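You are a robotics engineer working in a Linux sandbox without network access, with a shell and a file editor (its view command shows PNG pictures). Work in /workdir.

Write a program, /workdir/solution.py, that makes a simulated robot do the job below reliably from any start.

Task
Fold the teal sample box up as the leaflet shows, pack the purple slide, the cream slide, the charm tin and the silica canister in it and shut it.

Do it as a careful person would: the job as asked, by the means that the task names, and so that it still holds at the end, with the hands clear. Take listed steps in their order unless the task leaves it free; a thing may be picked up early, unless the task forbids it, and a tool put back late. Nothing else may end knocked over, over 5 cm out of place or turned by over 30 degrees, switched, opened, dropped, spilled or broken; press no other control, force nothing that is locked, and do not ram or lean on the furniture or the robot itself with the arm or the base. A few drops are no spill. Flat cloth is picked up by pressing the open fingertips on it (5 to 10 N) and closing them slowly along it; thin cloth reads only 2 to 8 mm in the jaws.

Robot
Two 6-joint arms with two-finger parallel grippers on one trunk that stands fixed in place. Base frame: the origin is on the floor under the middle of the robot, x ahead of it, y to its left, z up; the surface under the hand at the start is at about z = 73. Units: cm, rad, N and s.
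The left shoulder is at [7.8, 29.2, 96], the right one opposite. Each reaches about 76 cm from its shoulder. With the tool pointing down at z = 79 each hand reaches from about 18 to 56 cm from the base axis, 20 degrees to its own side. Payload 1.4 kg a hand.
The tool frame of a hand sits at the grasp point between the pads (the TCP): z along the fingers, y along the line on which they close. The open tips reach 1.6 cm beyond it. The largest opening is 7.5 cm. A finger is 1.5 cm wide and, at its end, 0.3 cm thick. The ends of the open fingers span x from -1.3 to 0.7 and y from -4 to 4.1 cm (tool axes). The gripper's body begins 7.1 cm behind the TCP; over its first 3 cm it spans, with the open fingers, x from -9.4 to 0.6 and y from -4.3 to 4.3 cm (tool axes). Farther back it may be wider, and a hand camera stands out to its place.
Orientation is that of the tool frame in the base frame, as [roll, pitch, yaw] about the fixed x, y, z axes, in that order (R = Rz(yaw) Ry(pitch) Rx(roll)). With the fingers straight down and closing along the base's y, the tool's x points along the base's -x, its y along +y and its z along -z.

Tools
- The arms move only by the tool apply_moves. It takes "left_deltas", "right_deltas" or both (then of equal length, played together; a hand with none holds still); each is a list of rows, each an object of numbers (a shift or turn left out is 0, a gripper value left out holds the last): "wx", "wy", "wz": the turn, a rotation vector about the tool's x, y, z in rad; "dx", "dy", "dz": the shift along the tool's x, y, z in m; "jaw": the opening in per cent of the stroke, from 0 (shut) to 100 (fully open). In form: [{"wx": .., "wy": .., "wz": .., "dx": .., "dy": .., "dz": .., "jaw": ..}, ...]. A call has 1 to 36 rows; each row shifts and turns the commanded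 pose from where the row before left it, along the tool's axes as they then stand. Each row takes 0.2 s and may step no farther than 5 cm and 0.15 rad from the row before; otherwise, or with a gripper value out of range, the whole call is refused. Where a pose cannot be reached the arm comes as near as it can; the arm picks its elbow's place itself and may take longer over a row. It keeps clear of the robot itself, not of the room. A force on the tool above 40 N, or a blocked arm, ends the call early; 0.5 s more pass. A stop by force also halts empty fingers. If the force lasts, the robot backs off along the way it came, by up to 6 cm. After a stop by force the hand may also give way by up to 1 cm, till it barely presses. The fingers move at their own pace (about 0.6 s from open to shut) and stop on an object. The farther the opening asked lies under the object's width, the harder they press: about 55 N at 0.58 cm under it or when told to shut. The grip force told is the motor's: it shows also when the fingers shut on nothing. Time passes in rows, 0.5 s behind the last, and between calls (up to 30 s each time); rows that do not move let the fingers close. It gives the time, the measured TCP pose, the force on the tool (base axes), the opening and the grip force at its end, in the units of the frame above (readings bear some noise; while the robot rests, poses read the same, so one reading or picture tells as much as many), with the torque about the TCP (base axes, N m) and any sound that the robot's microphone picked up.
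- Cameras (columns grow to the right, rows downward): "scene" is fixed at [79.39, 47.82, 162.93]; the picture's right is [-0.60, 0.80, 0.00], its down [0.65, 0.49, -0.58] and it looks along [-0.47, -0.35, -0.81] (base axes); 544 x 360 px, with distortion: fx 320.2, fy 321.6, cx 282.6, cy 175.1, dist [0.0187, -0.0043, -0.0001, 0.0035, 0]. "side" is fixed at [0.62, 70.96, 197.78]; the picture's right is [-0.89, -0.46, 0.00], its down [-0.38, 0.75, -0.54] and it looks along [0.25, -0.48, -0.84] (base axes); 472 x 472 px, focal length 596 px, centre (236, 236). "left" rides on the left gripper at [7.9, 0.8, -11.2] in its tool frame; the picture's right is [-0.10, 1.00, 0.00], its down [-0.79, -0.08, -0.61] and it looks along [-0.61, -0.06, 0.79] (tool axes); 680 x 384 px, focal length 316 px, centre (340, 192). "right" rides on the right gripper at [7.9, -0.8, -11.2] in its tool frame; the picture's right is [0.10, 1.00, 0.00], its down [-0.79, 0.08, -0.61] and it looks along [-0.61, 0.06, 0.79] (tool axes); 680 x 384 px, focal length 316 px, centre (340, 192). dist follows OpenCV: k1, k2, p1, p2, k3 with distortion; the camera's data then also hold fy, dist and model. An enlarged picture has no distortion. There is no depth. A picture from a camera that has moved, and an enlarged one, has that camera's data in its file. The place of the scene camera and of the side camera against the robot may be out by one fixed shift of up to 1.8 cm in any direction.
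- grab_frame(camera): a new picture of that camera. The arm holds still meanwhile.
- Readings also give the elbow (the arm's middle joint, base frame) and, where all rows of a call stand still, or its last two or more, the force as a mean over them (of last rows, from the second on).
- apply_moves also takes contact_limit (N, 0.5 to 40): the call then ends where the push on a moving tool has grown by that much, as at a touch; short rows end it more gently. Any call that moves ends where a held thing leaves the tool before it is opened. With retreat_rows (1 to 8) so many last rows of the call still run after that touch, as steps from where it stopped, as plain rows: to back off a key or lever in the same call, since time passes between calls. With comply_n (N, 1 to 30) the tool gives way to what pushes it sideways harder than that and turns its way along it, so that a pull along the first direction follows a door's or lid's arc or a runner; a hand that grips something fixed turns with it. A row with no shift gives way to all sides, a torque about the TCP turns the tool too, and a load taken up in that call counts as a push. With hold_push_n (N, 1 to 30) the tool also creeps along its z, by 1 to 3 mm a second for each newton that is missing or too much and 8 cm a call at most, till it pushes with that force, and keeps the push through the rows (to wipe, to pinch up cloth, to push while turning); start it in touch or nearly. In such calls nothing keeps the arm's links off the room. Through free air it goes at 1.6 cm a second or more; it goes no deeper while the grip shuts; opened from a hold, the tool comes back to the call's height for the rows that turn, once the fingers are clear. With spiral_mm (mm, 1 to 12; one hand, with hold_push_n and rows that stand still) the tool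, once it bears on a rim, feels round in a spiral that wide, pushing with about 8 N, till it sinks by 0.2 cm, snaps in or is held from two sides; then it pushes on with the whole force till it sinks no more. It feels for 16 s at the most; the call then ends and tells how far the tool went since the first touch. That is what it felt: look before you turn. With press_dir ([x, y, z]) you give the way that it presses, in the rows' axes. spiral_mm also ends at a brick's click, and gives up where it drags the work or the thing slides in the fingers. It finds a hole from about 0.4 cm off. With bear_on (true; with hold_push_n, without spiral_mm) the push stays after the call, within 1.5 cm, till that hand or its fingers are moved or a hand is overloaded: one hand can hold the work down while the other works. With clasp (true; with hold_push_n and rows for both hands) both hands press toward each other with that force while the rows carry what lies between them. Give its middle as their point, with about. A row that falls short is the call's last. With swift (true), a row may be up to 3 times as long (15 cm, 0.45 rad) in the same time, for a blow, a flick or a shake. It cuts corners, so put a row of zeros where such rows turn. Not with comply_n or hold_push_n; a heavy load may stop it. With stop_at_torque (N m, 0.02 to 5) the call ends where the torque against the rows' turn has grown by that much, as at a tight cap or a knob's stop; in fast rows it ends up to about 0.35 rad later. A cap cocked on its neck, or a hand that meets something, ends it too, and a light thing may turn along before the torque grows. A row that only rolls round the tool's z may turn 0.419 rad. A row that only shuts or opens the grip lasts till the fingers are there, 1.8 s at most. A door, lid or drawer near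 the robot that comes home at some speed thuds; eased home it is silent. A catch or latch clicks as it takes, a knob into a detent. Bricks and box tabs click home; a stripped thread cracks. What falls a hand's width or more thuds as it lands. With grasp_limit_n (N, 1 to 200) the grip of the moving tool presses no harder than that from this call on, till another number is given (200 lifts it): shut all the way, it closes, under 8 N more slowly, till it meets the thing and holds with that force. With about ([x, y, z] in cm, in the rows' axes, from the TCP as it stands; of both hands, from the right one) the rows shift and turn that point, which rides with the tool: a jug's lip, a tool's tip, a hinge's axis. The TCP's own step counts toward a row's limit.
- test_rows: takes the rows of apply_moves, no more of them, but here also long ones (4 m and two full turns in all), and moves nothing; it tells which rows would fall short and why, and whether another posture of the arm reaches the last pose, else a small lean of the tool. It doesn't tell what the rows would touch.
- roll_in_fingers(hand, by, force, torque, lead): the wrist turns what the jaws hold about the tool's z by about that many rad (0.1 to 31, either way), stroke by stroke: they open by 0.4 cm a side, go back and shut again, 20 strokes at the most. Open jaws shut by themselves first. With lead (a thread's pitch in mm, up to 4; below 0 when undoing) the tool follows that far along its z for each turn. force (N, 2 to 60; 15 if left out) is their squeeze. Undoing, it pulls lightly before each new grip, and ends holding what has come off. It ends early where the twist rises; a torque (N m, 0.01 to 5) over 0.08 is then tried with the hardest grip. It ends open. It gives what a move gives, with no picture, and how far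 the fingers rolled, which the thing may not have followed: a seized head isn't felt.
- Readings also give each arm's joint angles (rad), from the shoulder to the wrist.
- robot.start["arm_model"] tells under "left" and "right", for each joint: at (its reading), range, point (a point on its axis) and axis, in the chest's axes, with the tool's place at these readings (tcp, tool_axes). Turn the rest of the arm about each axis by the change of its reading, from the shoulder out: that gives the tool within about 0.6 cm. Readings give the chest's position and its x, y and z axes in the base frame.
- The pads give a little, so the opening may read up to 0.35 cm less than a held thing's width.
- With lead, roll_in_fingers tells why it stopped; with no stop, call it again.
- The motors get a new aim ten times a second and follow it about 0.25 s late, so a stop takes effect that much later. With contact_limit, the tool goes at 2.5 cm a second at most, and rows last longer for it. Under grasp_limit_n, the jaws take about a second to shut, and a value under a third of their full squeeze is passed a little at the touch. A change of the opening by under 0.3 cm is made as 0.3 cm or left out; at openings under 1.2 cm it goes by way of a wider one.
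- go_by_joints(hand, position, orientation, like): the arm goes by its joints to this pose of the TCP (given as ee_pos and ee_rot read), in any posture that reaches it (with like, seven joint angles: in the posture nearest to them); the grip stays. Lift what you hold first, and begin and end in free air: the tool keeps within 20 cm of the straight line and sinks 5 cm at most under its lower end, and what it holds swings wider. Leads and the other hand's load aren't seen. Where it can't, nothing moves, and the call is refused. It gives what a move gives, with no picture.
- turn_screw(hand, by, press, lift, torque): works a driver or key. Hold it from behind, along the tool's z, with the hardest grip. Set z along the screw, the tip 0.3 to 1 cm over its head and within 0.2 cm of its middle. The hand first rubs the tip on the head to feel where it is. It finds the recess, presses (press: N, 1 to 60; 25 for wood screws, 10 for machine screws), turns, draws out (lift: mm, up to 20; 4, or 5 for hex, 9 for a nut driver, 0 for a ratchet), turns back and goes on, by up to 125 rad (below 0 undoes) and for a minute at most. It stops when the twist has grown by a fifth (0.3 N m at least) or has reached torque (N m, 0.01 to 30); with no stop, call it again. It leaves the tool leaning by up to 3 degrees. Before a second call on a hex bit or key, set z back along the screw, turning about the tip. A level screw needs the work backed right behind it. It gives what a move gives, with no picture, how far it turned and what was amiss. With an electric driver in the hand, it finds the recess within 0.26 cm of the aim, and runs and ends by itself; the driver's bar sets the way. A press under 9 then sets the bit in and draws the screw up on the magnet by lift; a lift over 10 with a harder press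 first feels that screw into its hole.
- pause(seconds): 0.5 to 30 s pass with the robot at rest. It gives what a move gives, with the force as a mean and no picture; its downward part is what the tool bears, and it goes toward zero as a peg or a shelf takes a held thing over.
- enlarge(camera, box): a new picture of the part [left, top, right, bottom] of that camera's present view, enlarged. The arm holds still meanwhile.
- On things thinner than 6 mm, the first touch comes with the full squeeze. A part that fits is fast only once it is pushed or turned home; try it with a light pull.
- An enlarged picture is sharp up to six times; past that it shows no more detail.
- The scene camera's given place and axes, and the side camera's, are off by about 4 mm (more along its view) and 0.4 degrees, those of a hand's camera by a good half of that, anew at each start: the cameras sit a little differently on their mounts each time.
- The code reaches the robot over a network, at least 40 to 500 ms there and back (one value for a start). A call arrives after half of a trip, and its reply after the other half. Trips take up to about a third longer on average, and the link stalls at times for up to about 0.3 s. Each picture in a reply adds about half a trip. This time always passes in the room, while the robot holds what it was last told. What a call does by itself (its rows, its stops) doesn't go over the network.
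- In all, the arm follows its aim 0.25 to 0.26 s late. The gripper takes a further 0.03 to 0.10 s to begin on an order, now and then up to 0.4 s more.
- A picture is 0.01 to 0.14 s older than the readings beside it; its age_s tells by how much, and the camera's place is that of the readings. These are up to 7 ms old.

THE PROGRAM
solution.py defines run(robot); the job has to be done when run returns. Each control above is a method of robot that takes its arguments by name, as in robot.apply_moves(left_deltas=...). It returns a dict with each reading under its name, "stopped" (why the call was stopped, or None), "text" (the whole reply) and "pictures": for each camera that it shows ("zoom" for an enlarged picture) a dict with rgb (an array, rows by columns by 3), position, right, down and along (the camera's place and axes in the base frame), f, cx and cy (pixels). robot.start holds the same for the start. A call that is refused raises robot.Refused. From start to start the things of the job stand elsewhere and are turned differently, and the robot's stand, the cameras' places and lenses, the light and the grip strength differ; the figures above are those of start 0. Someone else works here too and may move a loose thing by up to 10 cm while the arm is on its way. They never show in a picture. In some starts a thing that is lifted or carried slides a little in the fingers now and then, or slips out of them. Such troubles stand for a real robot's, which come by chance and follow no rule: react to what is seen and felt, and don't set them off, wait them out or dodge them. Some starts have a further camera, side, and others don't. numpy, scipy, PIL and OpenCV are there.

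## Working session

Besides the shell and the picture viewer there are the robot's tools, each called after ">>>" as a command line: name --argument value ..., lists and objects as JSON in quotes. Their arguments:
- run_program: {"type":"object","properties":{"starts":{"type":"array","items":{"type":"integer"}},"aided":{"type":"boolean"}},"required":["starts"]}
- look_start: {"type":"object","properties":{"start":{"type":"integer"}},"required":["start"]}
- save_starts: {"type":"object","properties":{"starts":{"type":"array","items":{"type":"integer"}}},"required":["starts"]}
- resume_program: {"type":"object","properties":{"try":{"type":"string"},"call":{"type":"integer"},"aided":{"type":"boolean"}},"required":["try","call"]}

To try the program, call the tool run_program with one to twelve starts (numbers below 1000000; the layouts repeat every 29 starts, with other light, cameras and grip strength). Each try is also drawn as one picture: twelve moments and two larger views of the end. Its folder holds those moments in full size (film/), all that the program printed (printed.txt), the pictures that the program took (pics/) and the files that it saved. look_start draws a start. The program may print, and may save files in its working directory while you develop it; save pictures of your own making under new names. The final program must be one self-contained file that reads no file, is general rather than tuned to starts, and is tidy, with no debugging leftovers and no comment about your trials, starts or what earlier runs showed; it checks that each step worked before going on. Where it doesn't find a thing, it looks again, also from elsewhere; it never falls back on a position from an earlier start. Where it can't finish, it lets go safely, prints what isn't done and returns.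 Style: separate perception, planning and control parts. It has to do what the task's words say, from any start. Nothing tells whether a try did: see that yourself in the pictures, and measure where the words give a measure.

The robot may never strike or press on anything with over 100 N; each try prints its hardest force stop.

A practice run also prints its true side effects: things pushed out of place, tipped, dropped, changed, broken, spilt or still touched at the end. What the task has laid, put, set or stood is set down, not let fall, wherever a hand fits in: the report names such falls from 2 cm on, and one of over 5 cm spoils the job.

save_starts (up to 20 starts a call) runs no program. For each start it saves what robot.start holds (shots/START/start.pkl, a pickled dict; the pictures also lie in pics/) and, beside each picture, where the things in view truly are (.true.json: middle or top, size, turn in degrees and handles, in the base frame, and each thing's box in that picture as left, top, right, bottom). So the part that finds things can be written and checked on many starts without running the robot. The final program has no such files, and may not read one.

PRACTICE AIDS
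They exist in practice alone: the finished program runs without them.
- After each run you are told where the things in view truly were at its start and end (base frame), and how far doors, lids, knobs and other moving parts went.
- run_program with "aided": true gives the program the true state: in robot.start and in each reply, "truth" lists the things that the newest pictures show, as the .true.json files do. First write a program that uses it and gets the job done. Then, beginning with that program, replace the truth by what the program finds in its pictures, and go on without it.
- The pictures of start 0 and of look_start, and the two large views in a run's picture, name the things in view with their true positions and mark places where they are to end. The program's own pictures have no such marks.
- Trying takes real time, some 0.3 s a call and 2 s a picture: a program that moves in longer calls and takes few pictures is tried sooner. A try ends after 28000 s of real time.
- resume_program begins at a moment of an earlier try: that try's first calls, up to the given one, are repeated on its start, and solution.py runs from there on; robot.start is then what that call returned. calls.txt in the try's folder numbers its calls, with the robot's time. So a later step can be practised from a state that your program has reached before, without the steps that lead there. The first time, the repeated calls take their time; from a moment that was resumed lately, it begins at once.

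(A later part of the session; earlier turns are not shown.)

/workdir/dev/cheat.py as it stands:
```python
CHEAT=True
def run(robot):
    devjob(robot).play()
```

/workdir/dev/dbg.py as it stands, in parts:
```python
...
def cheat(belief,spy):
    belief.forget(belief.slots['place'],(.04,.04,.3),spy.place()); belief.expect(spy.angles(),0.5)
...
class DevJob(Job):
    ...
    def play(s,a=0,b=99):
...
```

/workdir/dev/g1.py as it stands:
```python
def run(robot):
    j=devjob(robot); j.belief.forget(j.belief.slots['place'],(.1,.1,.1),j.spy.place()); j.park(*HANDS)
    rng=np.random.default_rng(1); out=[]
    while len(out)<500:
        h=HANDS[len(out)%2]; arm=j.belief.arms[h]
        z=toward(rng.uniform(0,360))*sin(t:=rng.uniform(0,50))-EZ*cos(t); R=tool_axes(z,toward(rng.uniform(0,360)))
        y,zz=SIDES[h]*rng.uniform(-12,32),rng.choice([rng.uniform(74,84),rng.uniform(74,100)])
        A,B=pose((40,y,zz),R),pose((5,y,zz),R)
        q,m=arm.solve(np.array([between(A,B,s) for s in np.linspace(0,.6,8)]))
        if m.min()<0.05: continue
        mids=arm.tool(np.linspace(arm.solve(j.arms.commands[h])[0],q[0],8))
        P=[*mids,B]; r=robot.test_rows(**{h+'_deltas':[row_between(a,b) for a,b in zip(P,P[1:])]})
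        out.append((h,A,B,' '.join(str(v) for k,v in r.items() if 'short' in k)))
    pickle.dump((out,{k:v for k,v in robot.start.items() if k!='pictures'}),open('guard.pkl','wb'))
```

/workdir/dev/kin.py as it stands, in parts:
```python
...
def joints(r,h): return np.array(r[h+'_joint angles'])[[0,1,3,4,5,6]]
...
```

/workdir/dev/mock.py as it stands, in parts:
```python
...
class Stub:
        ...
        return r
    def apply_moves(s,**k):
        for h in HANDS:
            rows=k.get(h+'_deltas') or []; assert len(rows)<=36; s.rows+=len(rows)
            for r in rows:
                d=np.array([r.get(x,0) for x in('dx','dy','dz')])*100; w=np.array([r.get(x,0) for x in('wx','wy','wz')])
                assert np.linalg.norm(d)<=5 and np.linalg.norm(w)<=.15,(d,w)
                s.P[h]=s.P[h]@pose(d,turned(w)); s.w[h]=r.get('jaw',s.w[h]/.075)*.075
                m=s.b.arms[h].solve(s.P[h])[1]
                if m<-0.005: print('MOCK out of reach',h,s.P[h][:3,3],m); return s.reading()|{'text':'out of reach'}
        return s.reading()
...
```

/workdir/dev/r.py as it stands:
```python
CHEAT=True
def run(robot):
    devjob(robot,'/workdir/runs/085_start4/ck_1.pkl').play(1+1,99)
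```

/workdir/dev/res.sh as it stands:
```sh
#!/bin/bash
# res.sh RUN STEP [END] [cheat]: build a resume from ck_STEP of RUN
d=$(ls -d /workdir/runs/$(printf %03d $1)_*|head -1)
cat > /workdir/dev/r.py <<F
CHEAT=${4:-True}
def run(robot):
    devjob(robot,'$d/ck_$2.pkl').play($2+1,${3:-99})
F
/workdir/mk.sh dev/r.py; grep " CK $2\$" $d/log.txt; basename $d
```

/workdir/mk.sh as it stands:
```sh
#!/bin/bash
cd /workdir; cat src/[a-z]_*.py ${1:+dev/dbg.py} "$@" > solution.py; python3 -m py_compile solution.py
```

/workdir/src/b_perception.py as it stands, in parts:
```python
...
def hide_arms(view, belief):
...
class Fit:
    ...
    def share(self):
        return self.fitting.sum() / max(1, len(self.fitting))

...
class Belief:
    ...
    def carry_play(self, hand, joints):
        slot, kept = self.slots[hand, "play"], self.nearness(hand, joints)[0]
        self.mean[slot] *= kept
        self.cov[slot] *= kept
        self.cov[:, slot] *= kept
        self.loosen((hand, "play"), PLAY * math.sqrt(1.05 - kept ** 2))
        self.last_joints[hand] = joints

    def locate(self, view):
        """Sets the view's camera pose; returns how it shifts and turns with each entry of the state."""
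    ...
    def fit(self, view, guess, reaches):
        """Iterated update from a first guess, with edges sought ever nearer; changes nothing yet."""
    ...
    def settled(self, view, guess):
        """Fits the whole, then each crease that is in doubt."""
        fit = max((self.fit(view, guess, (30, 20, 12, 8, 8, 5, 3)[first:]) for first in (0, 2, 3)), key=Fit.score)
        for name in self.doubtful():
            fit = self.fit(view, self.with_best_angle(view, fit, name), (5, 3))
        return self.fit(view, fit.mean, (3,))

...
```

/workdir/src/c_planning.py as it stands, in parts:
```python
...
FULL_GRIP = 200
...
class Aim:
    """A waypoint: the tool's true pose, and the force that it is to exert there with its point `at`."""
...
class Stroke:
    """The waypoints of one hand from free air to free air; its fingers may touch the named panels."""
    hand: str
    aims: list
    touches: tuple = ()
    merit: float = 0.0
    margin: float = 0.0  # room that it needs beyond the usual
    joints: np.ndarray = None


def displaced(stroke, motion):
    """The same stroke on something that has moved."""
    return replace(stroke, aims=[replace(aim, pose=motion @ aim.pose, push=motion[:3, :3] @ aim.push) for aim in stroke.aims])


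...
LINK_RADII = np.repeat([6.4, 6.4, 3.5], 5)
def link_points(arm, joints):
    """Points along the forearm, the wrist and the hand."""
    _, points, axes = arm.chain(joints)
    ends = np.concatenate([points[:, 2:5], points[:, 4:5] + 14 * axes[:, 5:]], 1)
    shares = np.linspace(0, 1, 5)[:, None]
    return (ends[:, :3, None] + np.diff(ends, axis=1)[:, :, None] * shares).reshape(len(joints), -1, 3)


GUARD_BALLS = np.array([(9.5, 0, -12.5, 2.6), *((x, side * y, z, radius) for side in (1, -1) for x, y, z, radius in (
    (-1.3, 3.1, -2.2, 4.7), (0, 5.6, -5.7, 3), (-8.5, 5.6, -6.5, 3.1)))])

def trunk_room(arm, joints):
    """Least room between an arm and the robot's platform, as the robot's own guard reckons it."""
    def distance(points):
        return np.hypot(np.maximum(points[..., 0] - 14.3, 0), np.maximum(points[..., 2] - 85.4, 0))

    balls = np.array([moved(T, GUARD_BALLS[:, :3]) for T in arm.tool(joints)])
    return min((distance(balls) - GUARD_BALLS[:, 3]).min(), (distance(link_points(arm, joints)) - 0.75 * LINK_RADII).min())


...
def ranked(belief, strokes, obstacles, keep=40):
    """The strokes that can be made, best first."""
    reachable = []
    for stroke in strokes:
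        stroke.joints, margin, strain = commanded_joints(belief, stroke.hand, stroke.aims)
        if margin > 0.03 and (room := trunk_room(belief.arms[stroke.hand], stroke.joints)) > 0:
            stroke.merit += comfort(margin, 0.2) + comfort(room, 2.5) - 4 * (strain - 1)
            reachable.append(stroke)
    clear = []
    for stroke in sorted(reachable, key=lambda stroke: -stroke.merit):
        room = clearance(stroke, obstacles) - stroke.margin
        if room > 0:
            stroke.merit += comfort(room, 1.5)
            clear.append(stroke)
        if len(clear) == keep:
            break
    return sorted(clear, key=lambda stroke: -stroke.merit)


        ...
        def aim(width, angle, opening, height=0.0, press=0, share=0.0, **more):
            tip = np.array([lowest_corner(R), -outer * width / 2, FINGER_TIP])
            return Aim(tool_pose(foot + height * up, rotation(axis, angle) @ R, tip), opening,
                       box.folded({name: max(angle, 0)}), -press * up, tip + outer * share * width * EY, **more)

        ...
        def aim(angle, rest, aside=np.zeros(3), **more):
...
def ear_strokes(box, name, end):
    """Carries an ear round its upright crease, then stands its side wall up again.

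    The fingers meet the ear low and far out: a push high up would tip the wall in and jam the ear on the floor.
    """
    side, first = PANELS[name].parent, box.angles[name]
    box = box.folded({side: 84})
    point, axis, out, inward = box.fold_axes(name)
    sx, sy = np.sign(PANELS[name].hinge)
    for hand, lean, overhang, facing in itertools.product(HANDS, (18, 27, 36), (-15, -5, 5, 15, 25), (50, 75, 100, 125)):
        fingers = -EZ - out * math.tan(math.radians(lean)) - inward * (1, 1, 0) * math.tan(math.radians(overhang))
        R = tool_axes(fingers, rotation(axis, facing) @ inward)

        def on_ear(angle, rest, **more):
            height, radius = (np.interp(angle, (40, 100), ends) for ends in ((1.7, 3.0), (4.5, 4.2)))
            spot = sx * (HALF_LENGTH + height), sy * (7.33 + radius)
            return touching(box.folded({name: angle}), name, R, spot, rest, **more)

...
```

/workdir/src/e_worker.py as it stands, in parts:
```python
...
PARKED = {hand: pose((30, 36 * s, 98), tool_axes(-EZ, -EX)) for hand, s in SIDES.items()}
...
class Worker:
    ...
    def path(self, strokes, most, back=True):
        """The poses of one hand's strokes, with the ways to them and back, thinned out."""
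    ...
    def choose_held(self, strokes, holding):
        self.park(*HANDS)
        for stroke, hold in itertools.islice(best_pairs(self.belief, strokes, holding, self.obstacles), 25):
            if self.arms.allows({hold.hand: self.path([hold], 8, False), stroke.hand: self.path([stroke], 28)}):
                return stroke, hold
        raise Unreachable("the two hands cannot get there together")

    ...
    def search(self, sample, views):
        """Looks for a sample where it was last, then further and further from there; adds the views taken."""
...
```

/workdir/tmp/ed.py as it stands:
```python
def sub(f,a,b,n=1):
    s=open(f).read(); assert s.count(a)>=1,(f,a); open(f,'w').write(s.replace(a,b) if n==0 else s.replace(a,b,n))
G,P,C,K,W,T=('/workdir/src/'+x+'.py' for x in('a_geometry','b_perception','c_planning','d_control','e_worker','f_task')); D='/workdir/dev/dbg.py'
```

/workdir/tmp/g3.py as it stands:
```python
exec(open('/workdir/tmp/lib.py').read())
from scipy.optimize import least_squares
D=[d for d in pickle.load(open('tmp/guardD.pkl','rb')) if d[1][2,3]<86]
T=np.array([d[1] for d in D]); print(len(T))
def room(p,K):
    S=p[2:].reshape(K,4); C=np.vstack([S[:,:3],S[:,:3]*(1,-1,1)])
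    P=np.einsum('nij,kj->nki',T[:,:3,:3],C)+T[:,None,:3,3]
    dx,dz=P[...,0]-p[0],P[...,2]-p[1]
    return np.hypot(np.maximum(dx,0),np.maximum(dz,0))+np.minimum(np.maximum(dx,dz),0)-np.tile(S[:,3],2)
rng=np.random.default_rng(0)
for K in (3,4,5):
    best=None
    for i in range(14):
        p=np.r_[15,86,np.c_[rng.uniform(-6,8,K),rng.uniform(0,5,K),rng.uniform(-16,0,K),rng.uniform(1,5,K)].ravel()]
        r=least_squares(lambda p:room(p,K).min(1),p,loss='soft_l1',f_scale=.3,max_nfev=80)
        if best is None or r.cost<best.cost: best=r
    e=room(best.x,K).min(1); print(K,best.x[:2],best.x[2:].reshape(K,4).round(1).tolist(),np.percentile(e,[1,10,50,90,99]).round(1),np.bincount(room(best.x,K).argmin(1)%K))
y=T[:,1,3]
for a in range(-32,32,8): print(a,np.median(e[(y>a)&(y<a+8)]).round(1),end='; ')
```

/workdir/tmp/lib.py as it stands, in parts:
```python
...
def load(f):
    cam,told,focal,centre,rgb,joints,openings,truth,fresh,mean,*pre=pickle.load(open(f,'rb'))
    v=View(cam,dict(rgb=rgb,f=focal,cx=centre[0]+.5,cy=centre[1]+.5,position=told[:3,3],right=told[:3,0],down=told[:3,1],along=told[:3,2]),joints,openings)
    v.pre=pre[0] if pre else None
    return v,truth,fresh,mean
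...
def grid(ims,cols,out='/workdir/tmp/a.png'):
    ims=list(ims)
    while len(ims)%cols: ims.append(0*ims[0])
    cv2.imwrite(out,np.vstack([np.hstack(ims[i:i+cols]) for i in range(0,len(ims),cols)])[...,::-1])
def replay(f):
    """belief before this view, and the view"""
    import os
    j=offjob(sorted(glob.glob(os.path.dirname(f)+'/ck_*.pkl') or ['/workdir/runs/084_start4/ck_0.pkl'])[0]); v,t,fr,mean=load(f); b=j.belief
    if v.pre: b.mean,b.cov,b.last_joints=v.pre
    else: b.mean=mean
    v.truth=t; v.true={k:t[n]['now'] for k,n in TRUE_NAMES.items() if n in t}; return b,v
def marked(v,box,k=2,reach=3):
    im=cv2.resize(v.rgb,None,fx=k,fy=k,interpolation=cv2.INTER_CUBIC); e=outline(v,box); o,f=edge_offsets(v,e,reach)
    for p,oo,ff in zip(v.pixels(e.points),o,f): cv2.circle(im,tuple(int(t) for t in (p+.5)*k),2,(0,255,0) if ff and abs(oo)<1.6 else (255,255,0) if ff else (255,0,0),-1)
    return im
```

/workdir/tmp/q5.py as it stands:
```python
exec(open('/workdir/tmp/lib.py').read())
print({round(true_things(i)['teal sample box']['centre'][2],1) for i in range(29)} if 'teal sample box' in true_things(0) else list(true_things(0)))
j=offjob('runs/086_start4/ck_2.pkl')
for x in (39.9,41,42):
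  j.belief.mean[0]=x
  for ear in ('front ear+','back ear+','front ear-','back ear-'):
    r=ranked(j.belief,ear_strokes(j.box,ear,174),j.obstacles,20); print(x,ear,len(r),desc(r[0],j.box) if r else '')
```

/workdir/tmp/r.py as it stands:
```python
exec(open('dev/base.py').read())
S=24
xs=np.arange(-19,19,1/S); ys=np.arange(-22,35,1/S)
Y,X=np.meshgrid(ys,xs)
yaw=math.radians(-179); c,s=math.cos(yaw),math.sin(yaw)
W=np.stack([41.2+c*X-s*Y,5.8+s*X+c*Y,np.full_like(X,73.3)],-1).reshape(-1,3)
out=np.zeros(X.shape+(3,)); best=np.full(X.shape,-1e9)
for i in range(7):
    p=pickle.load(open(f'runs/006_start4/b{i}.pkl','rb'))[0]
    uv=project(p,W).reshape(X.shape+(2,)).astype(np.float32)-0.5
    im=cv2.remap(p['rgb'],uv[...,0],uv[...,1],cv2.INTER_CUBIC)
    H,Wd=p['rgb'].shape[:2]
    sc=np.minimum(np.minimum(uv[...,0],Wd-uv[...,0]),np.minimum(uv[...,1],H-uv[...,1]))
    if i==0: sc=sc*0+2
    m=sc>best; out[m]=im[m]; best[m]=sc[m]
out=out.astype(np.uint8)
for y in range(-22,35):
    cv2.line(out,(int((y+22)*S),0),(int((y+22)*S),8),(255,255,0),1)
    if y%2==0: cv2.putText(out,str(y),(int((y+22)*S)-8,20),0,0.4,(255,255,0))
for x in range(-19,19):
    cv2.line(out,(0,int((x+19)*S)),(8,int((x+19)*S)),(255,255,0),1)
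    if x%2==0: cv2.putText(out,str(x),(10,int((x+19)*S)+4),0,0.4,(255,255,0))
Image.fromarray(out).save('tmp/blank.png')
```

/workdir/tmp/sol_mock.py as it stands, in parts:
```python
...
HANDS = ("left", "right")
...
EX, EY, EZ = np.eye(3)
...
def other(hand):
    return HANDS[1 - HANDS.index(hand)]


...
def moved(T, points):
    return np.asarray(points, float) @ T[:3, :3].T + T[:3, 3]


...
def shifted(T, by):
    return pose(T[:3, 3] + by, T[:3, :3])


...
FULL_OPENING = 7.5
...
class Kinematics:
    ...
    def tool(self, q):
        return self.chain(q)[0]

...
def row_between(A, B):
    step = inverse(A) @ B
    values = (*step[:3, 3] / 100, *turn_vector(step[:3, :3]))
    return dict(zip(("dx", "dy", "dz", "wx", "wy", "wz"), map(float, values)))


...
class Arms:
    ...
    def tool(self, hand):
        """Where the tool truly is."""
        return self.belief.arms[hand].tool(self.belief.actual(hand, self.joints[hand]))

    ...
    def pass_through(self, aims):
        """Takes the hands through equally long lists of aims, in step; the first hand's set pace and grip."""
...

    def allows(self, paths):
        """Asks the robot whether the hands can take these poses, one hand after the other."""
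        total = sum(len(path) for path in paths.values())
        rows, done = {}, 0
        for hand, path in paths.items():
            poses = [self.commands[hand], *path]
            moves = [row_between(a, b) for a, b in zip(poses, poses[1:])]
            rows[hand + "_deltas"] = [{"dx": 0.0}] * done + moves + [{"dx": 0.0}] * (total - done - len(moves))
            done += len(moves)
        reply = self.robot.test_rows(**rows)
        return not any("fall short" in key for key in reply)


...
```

```bash
cd /workdir && python3 - <<'E'
s=open('dev/g1.py').read()
s=s.replace("while len(out)<500:","while len(out)<360:\n        if len(out)==120 and j.arms.openings['left']>1: j.arms.pass_through({h:[Aim(PARKED[h],0,wait=6)] for h in HANDS})")
s=s.replace("[row_between(a,b) for a,b","[row_between(a,b)|{'jaw':0} for a,b").replace("rng.choice([rng.uniform(74,84),rng.uniform(74,100)])","rng.uniform(74,85)")
open('dev/g1.py','w').write(s)
E
./mk.sh dev/g1.py
```

```text
(no output)
```

>>> run_program --starts '[4]' --aided true

```text
start 4: the program ran to its end; ended at 31 s after 363 calls; force stops 0; side effects: none; picture: runs/088_start4/film.png
truly, at the start (base frame, cm): teal sample box middle [41.2, 5.8, 73.1], turned -179.0 degrees; purple slide middle [29.1, 44.7, 75.2], turned -108.0 degrees; teal sample box inside top [41.2, 5.6, 73.3], turned -179.0 degrees; cream slide middle [52.5, 45.4, 75.2], turned 34.0 degrees; charm tin middle [26.9, -25.5, 74.1], turned 13.0 degrees; silica canister middle [43.0, -36.8, 74.5], turned 57.0 degrees; teal sample box inner wall middle [41.0, 22.9, 73.1], turned to -0.0 degrees (shut 90.0, open 0.0); teal sample box right front ear middle [27.5, 15.8, 73.1], turned to -0.0 degrees (shut 90.0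, open 0.0); teal sample box wall top middle [41.0, 19.7, 73.1], turned to -0.0 degrees (shut 90.0, open 0.0); teal sample box front wall middle [41.1, 16.4, 73.1], turned to -0.0 degrees (shut 90.0, open 0.0); teal sample box right side middle [27.6, 5.6, 73.1], turned to 0.0 degrees (shut 90.0, open 0.0); teal sample box right back ear middle [27.8, -4.7, 73.1], turned to 0.0 degrees (shut 90.0, open 0.0); teal sample box right lid wing middle [29.1, -15.5, 73.1], turned to 0.0 degrees (shut 90.0, open 0.0); teal sample box left front ear middle [54.7, 16.2, 73.1], turned to -0.0 degrees (shut 90.0, open 0.0); teal sample box back wall middle [41.4, -4.8, 73.1], turned to -0.0 degrees (shut 90.0, open 0.0); teal sample box lid middle [41.5, -14.9, 73.1], turned to -0.0 degrees (shut 90.0, open 0.0)
truly, at the end (base frame, cm): teal sample box middle [41.2, 5.8, 73.1], turned -179.0 degrees; purple slide middle [29.1, 44.7, 75.2], turned -108.0 degrees; teal sample box inside top [41.2, 5.6, 73.3], turned -179.0 degrees; cream slide middle [52.5, 45.4, 75.2], turned 34.0 degrees; charm tin middle [26.9, -25.5, 74.1], turned 13.0 degrees; silica canister middle [43.0, -36.8, 74.5], turned 57.0 degrees; teal sample box inner wall middle [41.0, 22.9, 73.1], turned to -0.0 degrees (shut 90.0, open 0.0); teal sample box lid flap middle [41.7, -24.6, 73.1], turned to -0.0 degrees (shut 90.0, open 0.0); teal sample box wall top middle [41.0, 19.7, 73.1], turned to -0.0 degrees (shut 90.0, open 0.0); teal sample box right front ear middle [27.5, 15.8, 73.1], turned to -0.0 degrees (shut 90.0, open 0.0); teal sample box right lid wing middle [29.1, -15.5, 73.1], turned to 0.0 degrees (shut 90.0, open 0.0); teal sample box front wall middle [41.1, 16.4, 73.1], turned to -0.0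 degrees (shut 90.0, open 0.0); teal sample box lid middle [41.5, -14.9, 73.1], turned to -0.0 degrees (shut 90.0, open 0.0); teal sample box right side middle [27.6, 5.6, 73.1], turned to 0.0 degrees (shut 90.0, open 0.0); teal sample box left front ear middle [54.7, 16.2, 73.1], turned to -0.0 degrees (shut 90.0, open 0.0); teal sample box right back ear middle [27.8, -4.7, 73.1], turned to 0.0 degrees (shut 90.0, open 0.0)
truly, parts that move: teal sample box inner wall turns from 90 (shut) to 0 (open) degrees: -0 at the start, -0 to -0 on the way, -0 at the end; teal sample box right front ear turns from 90 (shut) to 0 (open) degrees: -0 at the start, -0 to -0 on the way, -0 at the end; teal sample box wall top turns from 90 (shut) to 0 (open) degrees: -0 at the start, -0 to -0 on the way, -0 at the end; teal sample box front wall turns from 90 (shut) to 0 (open) degrees: -0 at the start, -0 to -0 on the way, -0 at the end; teal sample box right side turns from 90 (shut) to 0 (open) degrees: 0 at the start, 0 to 0 on the way, 0 at the end; teal sample box right back ear turns from 90 (shut) to 0 (open) degrees: 0 at the start, 0 to 0 on the way, 0 at the end; teal sample box right lid wing turns from 90 (shut) to 0 (open) degrees: 0 at the start, 0 to 0 on the way, 0 at the end; teal sample box left front ear turns from 90 (shut) to 0 (open) degrees: -0 at the start, -0 to -0 on the way, -0 at the end
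```

```bash
cd /workdir && cat > tmp/g4.py <<'E'
exec(open('/workdir/tmp/lib.py').read())
out,st=pickle.load(open('runs/088_start4/guard.pkl','rb'))
def room(T,B): P=moved(T,B[:,:3]); return (np.hypot(np.maximum(P[:,0]-14.3,0),np.maximum(P[:,2]-85.4,0))-B[:,3]).min()
for part in (out[:120],out[120:]):
    D=[shifted(B,float(m.group(1))*EX) for h,A,B,t in part if (m:=re.match(r"row 8 \(row 8: the arm would meet the robot's body; short by ([\d.]+) cm and 0.0",t))]
    print(len(D),np.percentile([room(T,GUARD_BALLS) for T in D],[1,10,50,90,99]).round(1))
pickle.dump([(0,T) for T in D],open('tmp/guardD.pkl','wb'))
E
python3 tmp/g4.py; python3 tmp/g3.py
```

```text
120 [-1.1 -0.2  0.1  0.6  2.9]
240 [-4.  -3.  -1.6  0.6  4.5]
240
3 [14.   84.27] [[-0.7, 0.1, -2.4, 4.6], [8.8, 0.6, -11.7, 3.7], [-6.3, -0.0, -8.8, 7.2]] [-1.2 -0.6 -0.   0.9  3.3] [91 66 83]
4 [13.01 83.89] [[-4.6, -0.2, -17.7, 6.4], [-0.8, 0.0, -2.6, 5.8], [-7.2, -1.9, -7.8, 6.1], [9.5, -0.7, -11.6, 4.0]] [-1.  -0.6 -0.   0.7  3.1] [ 9 93 73 65]
5 [13.22 83.88] [[9.8, 0.3, -11.6, 3.7], [-0.7, 0.0, -2.1, 5.3], [-7.4, -1.9, -7.7, 5.8], [-4.4, -0.0, -17.5, 6.5], [-1.3, 1.1, -7.5, 6.2]] [-0.8 -0.5  0.   0.5  3.2] [48 75 65  9 43]
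-32 0.1; -24 -0.0; -16 -0.0; -8 0.0; 0 -0.0; 8 -0.0; 16 0.0; 24 0.1; 
```

```bash
cd /workdir && python3 - <<'E'
exec(open('/workdir/tmp/ed.py').read())
sub(C,'''def trunk_room(arm, joints):''','''def trunk_room(arm, stroke):''')
sub(C,'''    balls = np.array([moved(T, GUARD_BALLS[:, :3]) for T in arm.tool(joints)])
    return min((distance(balls) - GUARD_BALLS[:, 3]).min(), (distance(link_points(arm, joints)) - 0.75 * LINK_RADII).min())
''','''    centres = GUARD_BALLS[:, :3] * (1, 0.55 + 0.45 * stroke.widest / FULL_OPENING, 1)
    balls = np.array([moved(T, centres) for T in arm.tool(stroke.joints)])
    return min((distance(balls) - GUARD_BALLS[:, 3]).min(), (distance(link_points(arm, stroke.joints)) - 0.75 * LINK_RADII).min())
''')
sub(C,'trunk_room(belief.arms[stroke.hand], stroke.joints)','trunk_room(belief.arms[stroke.hand], stroke)')
sub(C,'''    joints: np.ndarray = None

''','''    joints: np.ndarray = None

    @property
    def widest(self):
        return max(aim.opening for aim in self.aims)

''')
sub(W,'''            if self.arms.allows({hold.hand: self.path([hold], 8, False)''','''            self.arms.set_fingers(stroke.hand, stroke.widest)
            if self.arms.allows({hold.hand: self.path([hold], 8, False)''')
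sub(K,'''    def allows(self, paths):
        """Asks the robot whether the hands can take these poses, one hand after the other."""''','''    def set_fingers(self, hand, opening):
        if abs(opening - self.told_openings[hand]) > 0.5:
            self.play([({hand: self.commands[hand]}, {hand: opening})] * 4, FULL_GRIP)

    def allows(self, paths):
        """Asks the robot whether the hands can take these poses, one after the other, with the fingers as they are."""''')
sub(C,'(-15, -5, 5, 15, 25), (50, 75, 100, 125)):','(-15, -5, 5, 15, 25), range(25, 151, 25)):')
E
sed -i 's/^for part in.*/for part in (out[120:],):/; s/room(T,GUARD_BALLS)/room(T,GUARD_BALLS*(1,.55,1,1))/' tmp/g4.py; python3 tmp/g4.py; python3 tmp/q5.py
```

```text
240 [-2.8 -1.7 -0.2  1.   4.9]
{73.1}
39.9 front ear+ 19 left m=-0.84 p=[15.1 -11.8 2.6] z=[0.21 0.57 -0.79] x=[0.05 0.80 0.60]
39.9 back ear+ 15 right m=-0.39 p=[14.4 12.1 2.7] z=[-0.07 -0.59 -0.81] x=[0.69 -0.61 0.38]
39.9 front ear- 20 left m=-0.45 p=[-13.7 -12.0 2.7] z=[-0.21 0.57 -0.79] x=[0.90 0.44 0.08]
39.9 back ear- 13 right m=-0.52 p=[-14.9 11.7 2.6] z=[-0.21 -0.57 -0.79] x=[0.41 -0.79 0.46]
41 front ear+ 20 left m=-0.42 p=[13.4 -12.4 2.8] z=[-0.21 0.57 -0.79] x=[0.34 0.80 0.49]
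41 back ear+ 15 right m=-0.34 p=[14.4 12.1 2.7] z=[-0.07 -0.59 -0.81] x=[0.69 -0.61 0.38]
41 front ear- 20 left m=-0.65 p=[-16.1 -11.1 2.6] z=[-0.23 0.44 -0.87] x=[0.36 0.87 0.35]
41 back ear- 10 right m=-0.79 p=[-16.8 10.6 2.5] z=[-0.40 -0.28 -0.87] x=[0.60 -0.80 -0.02]
42 front ear+ 20 left m=-0.27 p=[13.4 -12.4 2.8] z=[-0.21 0.57 -0.79] x=[0.34 0.80 0.49]
42 back ear+ 15 right m=-0.27 p=[14.4 12.1 2.7] z=[-0.07 -0.59 -0.81] x=[0.69 -0.61 0.38]
42 front ear- 18 left m=-0.79 p=[-16.9 -10.5 2.5] z=[-0.40 0.28 -0.87] x=[0.60 0.80 -0.02]
42 back ear- 7 right m=-0.92 p=[-15.5 11.4 2.5] z=[-0.35 -0.55 -0.76] x=[0.45 -0.81 0.38]
```

```bash
cd /workdir
dev/res.sh 86 2
```

```text
160 CK 2
086_start4
```

>>> resume_program --try "086_start4" --call 160 --aided true

```text
start 4: the program ran to its end; ended at 1772 s after 547 calls; force stops 0; side effects: none; picture: runs/089_start4/film.png
truly, at the start (base frame, cm): teal sample box middle [41.2, 5.8, 73.1], turned -179.0 degrees; purple slide middle [29.1, 44.7, 75.2], turned -108.0 degrees; teal sample box inside top [41.2, 5.6, 73.3], turned -179.0 degrees; cream slide middle [52.5, 45.4, 75.2], turned 34.0 degrees; charm tin middle [26.9, -25.5, 74.1], turned 13.0 degrees; silica canister middle [43.0, -36.8, 74.5], turned 57.0 degrees; teal sample box inner wall middle [41.0, 22.9, 73.1], turned to -0.0 degrees (shut 90.0, open 0.0); teal sample box right front ear middle [27.5, 15.8, 73.1], turned to -0.0 degrees (shut 90.0, open 0.0); teal sample box wall top middle [41.0, 19.7, 73.1], turned to -0.0 degrees (shut 90.0, open 0.0); teal sample box front wall middle [41.1, 16.4, 73.1], turned to -0.0 degrees (shut 90.0, open 0.0); teal sample box right side middle [27.6, 5.6, 73.1], turned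 to 0.0 degrees (shut 90.0, open 0.0); teal sample box right back ear middle [27.8, -4.7, 73.1], turned to 0.0 degrees (shut 90.0, open 0.0); teal sample box right lid wing middle [29.1, -15.5, 73.1], turned to 0.0 degrees (shut 90.0, open 0.0); teal sample box left front ear middle [54.7, 16.2, 73.1], turned to -0.0 degrees (shut 90.0, open 0.0); teal sample box back wall middle [41.4, -4.8, 73.1], turned to -0.0 degrees (shut 90.0, open 0.0); teal sample box lid middle [41.5, -14.9, 73.1], turned to -0.0 degrees (shut 90.0, open 0.0)
truly, at the end (base frame, cm): teal sample box middle [40.2, 11.9, 73.1], turned -179.0 degrees; purple slide middle [42.2, 14.4, 75.5], turned -92.0 degrees; teal sample box inside top [40.2, 11.8, 73.3], turned -179.0 degrees; cream slide middle [42.2, 8.1, 75.5], turned -92.0 degrees; charm tin middle [32.5, 14.5, 74.4], turned -31.0 degrees; silica canister middle [32.0, 9.4, 74.8], turned -32.0 degrees; teal sample box wall top middle [40.1, 19.3, 79.1], turned to 82.4 degrees (shut 90.0, open 0.0); teal sample box right front ear middle [32.3, 19.2, 76.1], turned to 89.6 degrees (shut 90.0, open 0.0); teal sample box front wall middle [40.1, 19.6, 76.1], turned to 89.6 degrees (shut 90.0, open 0.0); teal sample box inner wall middle [40.1, 18.9, 76.2], turned to 96.8 degrees (shut 90.0, open 0.0); teal sample box left front ear middle [47.8, 19.4, 76.1], turned to 89.6 degrees (shut 90.0, open 0.0); teal sample box right side middle [29.5, 11.8, 76.1], turned to 89.5 degrees (shut 90.0, open 0.0); teal sample box lid flap middle [40.4, -3.8, 92.9], turned to 48.5 degrees (shut 90.0, open 0.0); teal sample box left side middle [50.8, 12.1, 76.1], turned to 89.8 degrees (shut 90.0, open 0.0); teal sample box right lid wing middle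 [30.2, -0.7, 85.1], turned to 89.5 degrees (shut 90.0, open 0.0); teal sample box lid middle [40.4, -2.5, 84.0], turned to 24.9 degrees (shut 90.0, open 0.0)
truly, parts that move: teal sample box inner wall turns from 90 (shut) to 0 (open) degrees: -0 at the start, -0.7 to 108.4 on the way, 96.8 at the end; teal sample box right front ear turns from 90 (shut) to 0 (open) degrees: -0 at the start, -12.4 to 163.7 on the way, 89.6 at the end; teal sample box wall top turns from 90 (shut) to 0 (open) degrees: -0 at the start, -0 to 96.9 on the way, 82.4 at the end; teal sample box front wall turns from 90 (shut) to 0 (open) degrees: -0 at the start, -0.2 to 90.5 on the way, 89.6 at the end; teal sample box right side turns from 90 (shut) to 0 (open) degrees: 0 at the start, 0 to 136 on the way, 89.5 at the end; teal sample box right back ear turns from 90 (shut) to 0 (open) degrees: 0 at the start, -12.5 to 164.5 on the way, 91.5 at the end; teal sample box right lid wing turns from 90 (shut) to 0 (open) degrees: 0 at the start, 0 to 166.6 on the way, 89.5 at the end; teal sample box left front ear turns from 90 (shut) to 0 (open) degrees: -0 at the start, -34.8 to 153.6 on the way, 89.6 at the end
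3 c373 fe+=95x2 be+=91x2 fe-=88x2 be-=88x3
4 c460 inner=4x2 front=44 ~fe+@440 ~top@444 front=94 ~inner@448 ~top,inner@455 tabs
5 c583 w+=15 w+=90 !stopped in row 22 (right hand): the arm was blocked (hand on w-=19 w-=94 flap=18 flap=49 back=33
6 c599 purp>box
7 c614 crea>box
8 c631 char>box
9 c649 sili>box
FAIL shutting the box 702 the box cannot be made out !out of reach ~back,lid,flap@685 ~back,lid@693 ~back@698 ~back,lid,flap@702 lid=25 [40.2 12.0 -179.0] front=90? top=82 inner=97? back=42 lid=25 flap=49 s+=90? s-=90 fe+=90 fe-=90? be+=92 be-=88 w+=90 w-=93
```

View /workdir/runs/089_start4/film.png

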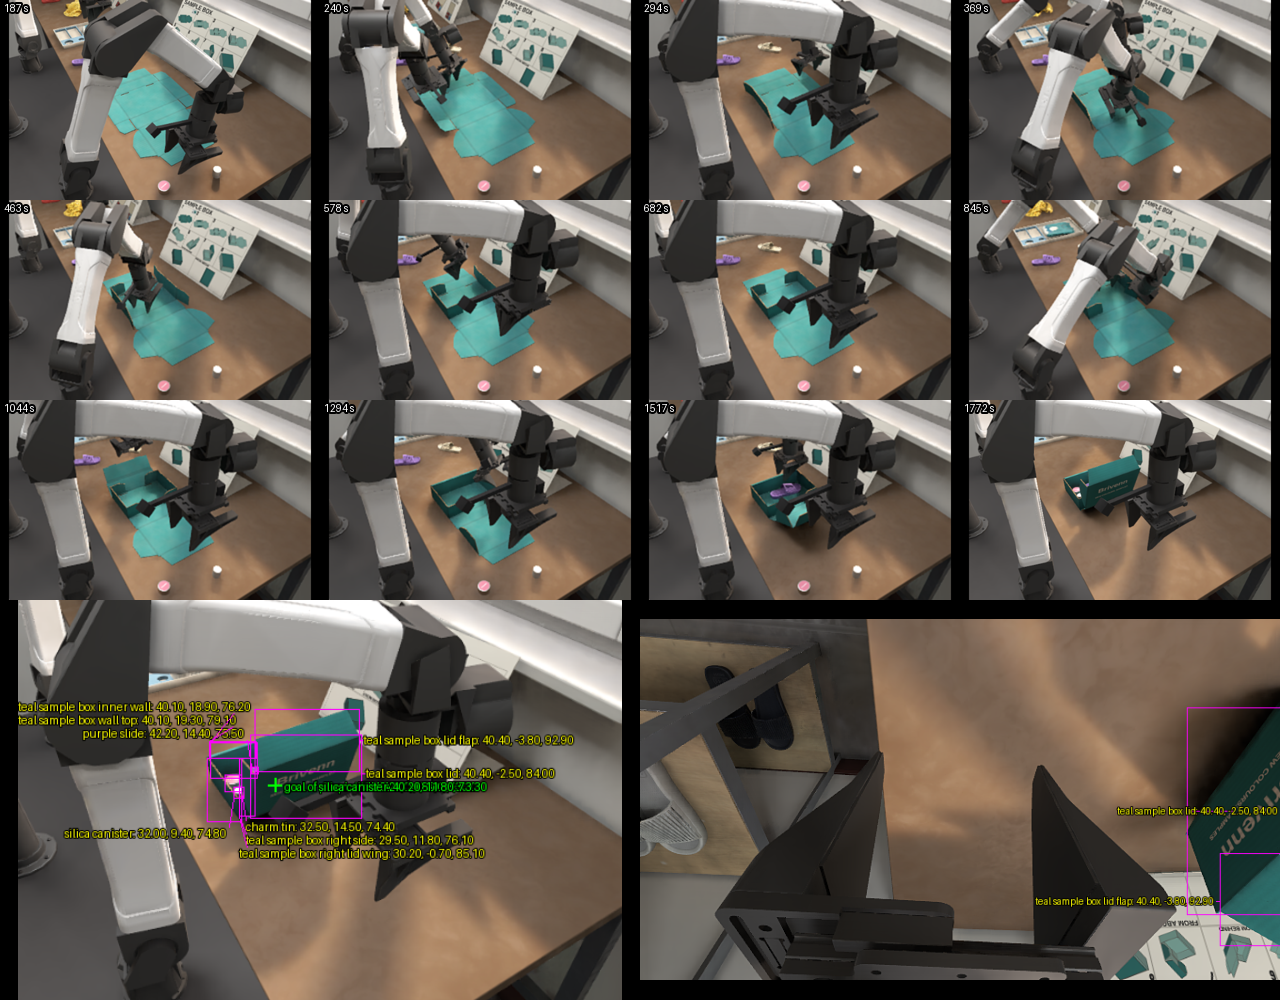

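```bash
cd /workdir && cat > dev/ev.py <<'E'
"""events of a run: ev.py RUN FIRST LAST [crease names to show]"""
import sys,re,glob
d=sorted(glob.glob(f'/workdir/runs/{int(sys.argv[1].split("_")[0]):03d}_'+('start'+sys.argv[1].split('_')[1] if '_' in sys.argv[1] else '*')))[0]
a,b=int(sys.argv[2]),int(sys.argv[3]); names=sys.argv[4:]; n=0; last=None; out=[]
for l in open(d+'/log.txt'):
    m=re.match(r'(\d+) (\S+)',l)
    if m: n=int(m.group(1))
    if not a<=n<=b: continue
    if not m:
        if names and 'feel' in l and out: out[-1]+=' '+re.sub(r'feel push (\S+) lag (\S+) give (\S+)',r'P\1 L\2',l.strip())
        continue
    k=m.group(2)
    if k=='apply_moves':
        st=re.search(r"\] (.*?) \[(.*?)\] (\[.*?\])(.*)",l)
        vals=dict(re.findall(r'(\S+?)=(-?\d+)',st.group(4))); cur=(st.group(3),[vals.get(x,'0') for x in names])
        if st.group(1)!='None' or st.group(2): out.append(f"{n} {st.group(1)[:150]} {st.group(2)[:80]}")
        if names and cur!=last: out.append(f"{n} {l.split()[2][2]} {cur[0] if not last or cur[0]!=last[0] else ''} {' '.join(cur[1])}")
        last=cur
    elif k=='test':
        if '[]' not in l: out.append(l.strip()[:150])
    elif k=='LOOK':
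        if '/' in l or float(l.split()[3])<.75: out.append(l.strip())
    else: out.append(l.strip()[:170].replace('## ',''))
print(' | '.join(out) if names else '\n'.join(out))
E
python3 dev/ev.py 89 160 373 | grep -v BEGIN; python3 dev/ev.py 89 649 702
```

```text
160 STEP the ears
160 TRY the front ear+ does not stay in ('front ear+', 'side+') 1
182 TRY the front ear+ does not stay in ('front ear+', 'side+') 2
207 LOOK left 0.90 n236 err[-1.2 -0.1 1.0] be+-12/-9
207 TRY the back ear+ does not stay in ('back ear+', 'side+') 1
212 LOOK left 1.00 n130 err[-1.1 -0.0 1.0] be+-12/-9
215 LOOK right 0.77 n100 err[-1.1 -0.0 1.1] be+-12/-9
230 TRY the back ear+ does not stay in ('back ear+', 'side+') 2
255 TRY the front ear- does not stay in ('front ear-', 'side-') 1
279 TRY the front ear- does not stay in ('front ear-', 'side-') 2
304 TRY the back ear- does not stay in ('back ear-', 'side-') 1
325 TRY the back ear- does not stay in ('back ear-', 'side-') 2
333 LOOK right 0.70 n35 err[-1.0 -0.0 1.0]
349 TRY the back ear- does not stay in ('back ear-', 'side-') 3
357 LOOK right 0.71 n37 err[-1.0 0.0 1.0]
373 CK 3
373 STEP the front wall
373 TRY the inner cannot be raised ('inner',) 1
649 LOOK left -1.00 n0 err[-0.8 0.5 -0.1]
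649 SIGHT silica canister [32.0 3.3 0.0] [32.9 3.4 74.8 -30.0 0.0]
649 CK 9
649 STEP shutting the box
649 TRY the flap is not tucked in ('lid',) 1
652 BEGIN left m=0.00 p=[0.0 -8.1 7.7] z=[0.00 0.50 -0.87] x=[0.00 0.87 0.50]
654 LOOK left -1.00 n0 err[-0.8 0.5 -0.1]
655 BEGIN right m=0.00 p=[0.0 25.8 7.0] z=[-0.00 -0.76 -0.65] x=[1.00 0.00 -0.00]
657 LOOK right -1.00 n0 err[-0.8 0.5 -0.1]
671 LOOK left 0.68 n43 err[-0.8 0.4 -0.0] lid52/49
672 STOPPED out of reach
682 LOOK left -1.00 n0 err[-0.2 -5.6 1.0]
685 LOOK left -1.00 n0 err[-0.2 -5.6 1.0] back87/45 lid81/26 flap93/46
688 LOOK left -1.00 n0 err[-0.2 -5.6 1.0] lid52/26
693 LOOK right -1.00 n0 err[0.0 -5.5 2.0] back87/53 lid81/37 flap93/59
698 LOOK left -1.00 n0 err[0.0 -5.5 2.0] back88/42 lid52/24
702 LOOK right -1.00 n0 err[0.0 -5.5 2.0] back87/42 lid81/25 flap93/49
```

```bash
cd /workdir && python3 dev/ev.py 89 160 207 fe+ s+; echo; python3 dev/ev.py 89 304 373 be- s-; grep -n "^67[0-3] " runs/089_start4/log.txt | cut -c1-250; grep -E "^ *672" runs/089_start4/calls.txt | cut -c1-600
```

```text
160 STEP the ears | 160 TRY the front ear+ does not stay in ('front ear+', 'side+') 1 | 161 l [40.9 5.8 -178.0] -12 85 | 163 BEGIN right m=0.00 p=[4.3 4.3 2.1] z=[0.12 -0.23 -0.97] x=[0.44 -0.86 0.26] | 166 BEGIN left m=-0.81 p=[13.4 -12.4 2.8] z=[-0.21 0.57 -0.79] x=[0.34 0.80 0.49] | 169 l  78 83 P0.7 L0.37 | 170 l  108 81 P1.8 L-0.09 | 171 l  129 77 P1.5 L-0.26 | 172 l  152 76 P1.8 L-0.53 | 173 l  159 76 P1.0 L-0.49 | 174 l  156 76 P0.5 L-0.22 | 175 l  85 86 | 182 TRY the front ear+ does not stay in ('front ear+', 'side+') 2 | 185 BEGIN right m=0.00 p=[4.1 5.1 1.9] z=[-0.23 -0.12 -0.97] x=[0.86 0.44 -0.26] | 188 BEGIN left m=-0.76 p=[6.9 -8.9 4.7] z=[-0.08 0.45 -0.89] x=[0.23 0.87 0.43] | 191 l  97 86 P0.1 L0.28 | 192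 l  111 84 P0.9 L0.03 | 193 l  121 82 P1.0 L0.03 | 194 l  136 81 P1.2 L-0.29 | 195 l  145 81 P0.9 L-0.25 | 196 l  153 79 P1.1 L-0.14 | 197 l  159 78 P0.8 L-0.19 | 198 l  164 77 P0.6 L-0.14 | 199 l  163 77 P0.4 L-0.10 | 200 l  93 86 | 207 LOOK left 0.90 n236 err[-1.2 -0.1 1.0] be+-12/-9 | 207 TRY the back ear+ does not stay in ('back ear+', 'side+') 1

304 TRY the back ear- does not stay in ('back ear-', 'side-') 1 | 305 l [40.9 5.8 -178.0] -16 89 | 307 BEGIN left m=0.00 p=[0.1 -4.9 1.9] z=[-0.23 -0.12 -0.97] x=[0.86 0.44 -0.26] | 310 BEGIN right m=-0.58 p=[-14.9 11.6 2.6] z=[-0.21 -0.57 -0.79] x=[0.41 -0.79 0.46] | 313 r  72 88 P0.7 L0.30 | 314 r  100 86 P1.2 L0.20 | 315 r  125 77 P1.5 L-0.15 | 316 r  143 72 P1.6 L-0.13 | 317 r  152 67 P1.9 L-0.44 | 318 r  151 67 P1.3 L-0.38 | 319 r  82 89 | 325 TRY the back ear- does not stay in ('back ear-', 'side-') 2 | 328 BEGIN left m=-0.00 p=[-4.0 -5.1 1.9] z=[0.01 0.26 -0.97] x=[-0.05 -0.96 -0.26] | 331 BEGIN right m=-0.82 p=[-6.7 9.5 4.4] z=[-0.07 -0.59 -0.81] x=[0.35 -0.77 0.53] | 333 LOOK right 0.70 n35 err[-1.0 -0.0 1.0] | 334 r  87 89 P0.1 L0.30 | 335 r  101 88 P0.8 L0.12 | 336 r  116 84 P1.1 L-0.16 | 337 r  125 84 P1.0 L0.04 | 338 r  135 82 P1.2 L0.03 | 339 r  146 78 P1.2 L-0.14 | 340 r  151 74 P1.9 L-0.39 P1.4 L-0.41 | 342 r  148 74 P0.9 L-0.15 | 343 r  86 89 | 349 TRY the back ear- does not stay in ('back ear-', 'side-') 3 | 352 BEGIN left m=-0.00 p=[-4.0 -5.1 1.9] z=[0.01 0.26 -0.97] x=[-0.05 -0.96 -0.26] | 355 BEGIN right m=-0.87 p=[-6.6 9.1 4.5] z=[-0.07 -0.59 -0.81] x=[0.35 -0.77 0.53] | 357 LOOK right 0.71 n37 err[-1.0 0.0 1.0] | 358 r  93 89 P0.1 L0.21 | 359 r  104 87 P0.6 L0.16 | 360 r  118 84 P1.0 L-0.08 | 361 r  129 83 P1.0 L-0.10 | 362 r  138 81 P0.9 L-0.11 | 363 r  147 78 P0.9 L-0.13 | 364 r  152 73 P1.5 L-0.40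 | 365 r  151 73 P1.0 L-0.47 | 366 r [41.0 5.8 -178.0] 146 74 P0.5 L-0.06 | 367 r  88 89 | 373 CK 3 | 373 STEP the front wall | 373 TRY the inner cannot be raised ('inner',) 1
1080:670 apply_moves ['left_deltas'] None [] [41.0 6.1 -177.0] front=90 top=82 inner=97 back=90 lid=49 flap=46 s+=90? s-=90? fe+=90? fe-=90? be+=92 be-=90 w+=90 w-=93
1082:671 LOOK left 0.68 n43 err[-0.8 0.4 -0.0] lid52/49
1083:672 apply_moves ['left_deltas'] None [] [41.0 6.1 -177.0] front=90 top=82 inner=97 back=90 lid=49 flap=46 s+=90? s-=90? fe+=90? fe-=90? be+=92 be-=90 w+=90 w-=93
1085:672 ## STOPPED out of reach
1086:673 apply_moves ['left_deltas'] None [] [41.0 6.1 -177.0] front=90 top=82 inner=97 back=90 lid=49 flap=46 s+=90? s-=90? fe+=90? fe-=90? be+=92 be-=90 w+=90 w-=93
672 1692.0 s apply_moves
```

```bash
cd /workdir && python3 dev/ev.py 89 373 649 | grep -v BEGIN | cut -c1-150; cat > tmp/q6.py <<'E'
exec(open('/workdir/tmp/lib.py').read())
run=sys.argv[1]; ims=[]
for n in sys.argv[2:]:
    b,v=replay(glob.glob(f'runs/{run}/v{n}_*.vw')[0])
    b.carry_play(v.camera,v.joints[v.camera]); b.locate(v); hide_arms(v,b); fit=b.settled(v,b.mean); print(n,round(fit.share(),2),fit.fitting.sum())
    im=marked(v,fit.box,1); cv2.putText(im,n,(5,15),0,.5,(255,255,0)); ims.append(im)
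grid(ims,2)
E
python3 tmp/q6.py 089_start4 649 654 657 671
```

```text
373 CK 3
373 STEP the front wall
373 TRY the inner cannot be raised ('inner',) 1
384 TRY the inner cannot be raised ('inner',) 2
387 LOOK left 0.88 n65 err[-1.2 0.1 1.1] top1/4
395 LOOK left 0.94 n164 err[-1.2 0.1 1.3] top3/6
395 TRY the front wall does not rise ('front', 'side+', 'side-') 1
399 LOOK right 0.92 n114 err[-1.1 0.1 1.3] top3/6
402 LOOK left 0.88 n79 err[-1.0 0.1 1.3] top3/6 inner4/1
414 TRY the inner wall does not stay rolled in ('front',) 1
428 stopped in row 14 (left hand): the held thing left the tool; the commanded pose is now the measured one 
440 LOOK left 0.72 n202 err[-1.0 0.0 1.1] top73/70 inner114/108 s+87/90 fe+94/90
444 LOOK right 0.80 n109 err[-1.2 0.8 0.8] front94/90 top44/70 inner95/108 s+87/90
444 TRY the tabs do not click home () 1
448 LOOK left 0.82 n126 err[-1.2 0.2 1.0] front93/90 inner116/108 s+87/90
450 None 'heard: click, click'
455 LOOK left 0.66 n147 err[-0.7 0.1 -0.0] front93/90 top70/80 inner108/99
458 LOOK left -1.00 n0 err[-0.7 0.1 -0.0] front93/90
460 CK 4
460 STEP the lid
460 TRY the wing+ cannot be raised ('wing+',) 1
472 TRY the wing+ does not stand ('wing+',) 1
494 LOOK right 0.71 n280 err[-0.9 0.1 1.0]
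494 TRY the wing- cannot be raised ('wing-',) 1
502 stopped in row 22 (right hand): the arm was blocked (hand on something outside); the commanded pose is now the measured one 
502 STOPPED stopped in row 22 (right hand): the arm was blocked (hand on something outside); the commanded pose is now the measured one
511 TRY the wing- does not stand ('wing-',) 1
534 TRY the flap cannot be raised ('flap',) 1
545 TRY the flap does not stay bent ('flap',) 1
549 LOOK left 0.62 n88 err[-0.6 0.1 0.9]
564 TRY the back wall does not rise ('back',) 1
583 CK 5
583 STEP packing the purple slide
587 LOOK left -1.00 n0 err[-0.7 0.2 0.9]
587 SIGHT purple slide [27.2 44.6 253.7] [29.1 44.7 75.2 -108.0 0.0]
587 CARRY purple slide [27.2 44.6 253.7] True
590 LOOK left -1.00 n0 err[-0.7 0.2 0.9]
590 SIGHT purple slide [27.2 44.5 254.8] [29.1 44.7 75.2 -108.0 0.0]
590 GRASP left m=-0.27 p=[25.6 45.0 74.7] z=[0.00 0.00 -1.00] x=[-0.97 0.26 0.00]
593 HELD True 3.3
599 SIGHT purple slide [42.4 8.6 -87.2] [43.0 8.8 75.5 -90.0 0.0]
599 CK 6
599 STEP packing the cream slide
602 LOOK left -1.00 n0 err[-0.7 0.4 1.0]
602 SIGHT cream slide [50.8 46.0 397.3] [52.5 45.4 75.2 34.0 0.0]
602 CARRY cream slide [50.8 46.0 397.3] True
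605 LOOK left -1.00 n0 err[-0.7 0.4 1.0]
605 SIGHT cream slide [50.8 45.9 396.3] [52.5 45.4 75.2 34.0 0.0]
605 GRASP left m=-0.25 p=[51.8 44.5 74.7] z=[-0.10 0.14 -0.98] x=[0.58 -0.79 -0.17]
608 HELD True 3.14
610 LOOK left 0.62 n73 err[-0.7 0.3 0.8]
614 SIGHT cream slide [42.3 2.7 -87.5] [43.2 2.5 75.5 -91.0 0.0]
614 CK 7
614 STEP packing the charm tin
618 LOOK right -1.00 n0 err[-0.7 0.3 0.9]
618 SIGHT charm tin [27.0 -33.2 0.0] [27.1 -33.0 74.1 13.0 0.0]
618 CARRY charm tin [27.0 -33.2 0.0] True
621 LOOK right -1.00 n0 err[-0.7 0.3 0.9]
621 SIGHT charm tin [27.0 -33.1 -0.0] [27.1 -33.0 74.1 13.0 0.0]
621 GRASP right m=-0.05 p=[26.7 -33.4 74.7] z=[0.00 0.00 -1.00] x=[-0.71 -0.71 0.00]
624 HELD True 3.38
626 LOOK right 0.61 n111 err[-0.7 0.3 0.9]
631 SIGHT charm tin [32.4 8.4 -0.0] [33.3 8.5 74.4 -29.0 0.0]
631 CK 8
631 STEP packing the silica canister
635 LOOK right -1.00 n0 err[-0.7 0.3 0.9]
635 SIGHT silica canister [43.0 -36.8 -0.0] [43.0 -36.8 74.5 57.0 0.0]
635 CARRY silica canister [43.0 -36.8 -0.0] True
638 LOOK right -1.00 n0 err[-0.7 0.3 0.9]
638 SIGHT silica canister [43.0 -36.4 0.0] [43.0 -36.8 74.5 57.0 0.0]
638 GRASP right m=-0.05 p=[43.0 -36.9 74.7] z=[0.00 0.00 -1.00] x=[0.00 -1.00 0.00]
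641 HELD True 2.3
643 LOOK right 0.61 n142 err[-0.8 0.3 0.9]
649 LOOK left -1.00 n0 err[-0.8 0.5 -0.1]
649 SIGHT silica canister [32.0 3.3 0.0] [32.9 3.4 74.8 -30.0 0.0]
649 CK 9
649 STEP shutting the box
649 TRY the flap is not tucked in ('lid',) 1
649 0.47 47
654 0.54 69
657 0.57 95
671 0.68 43
```

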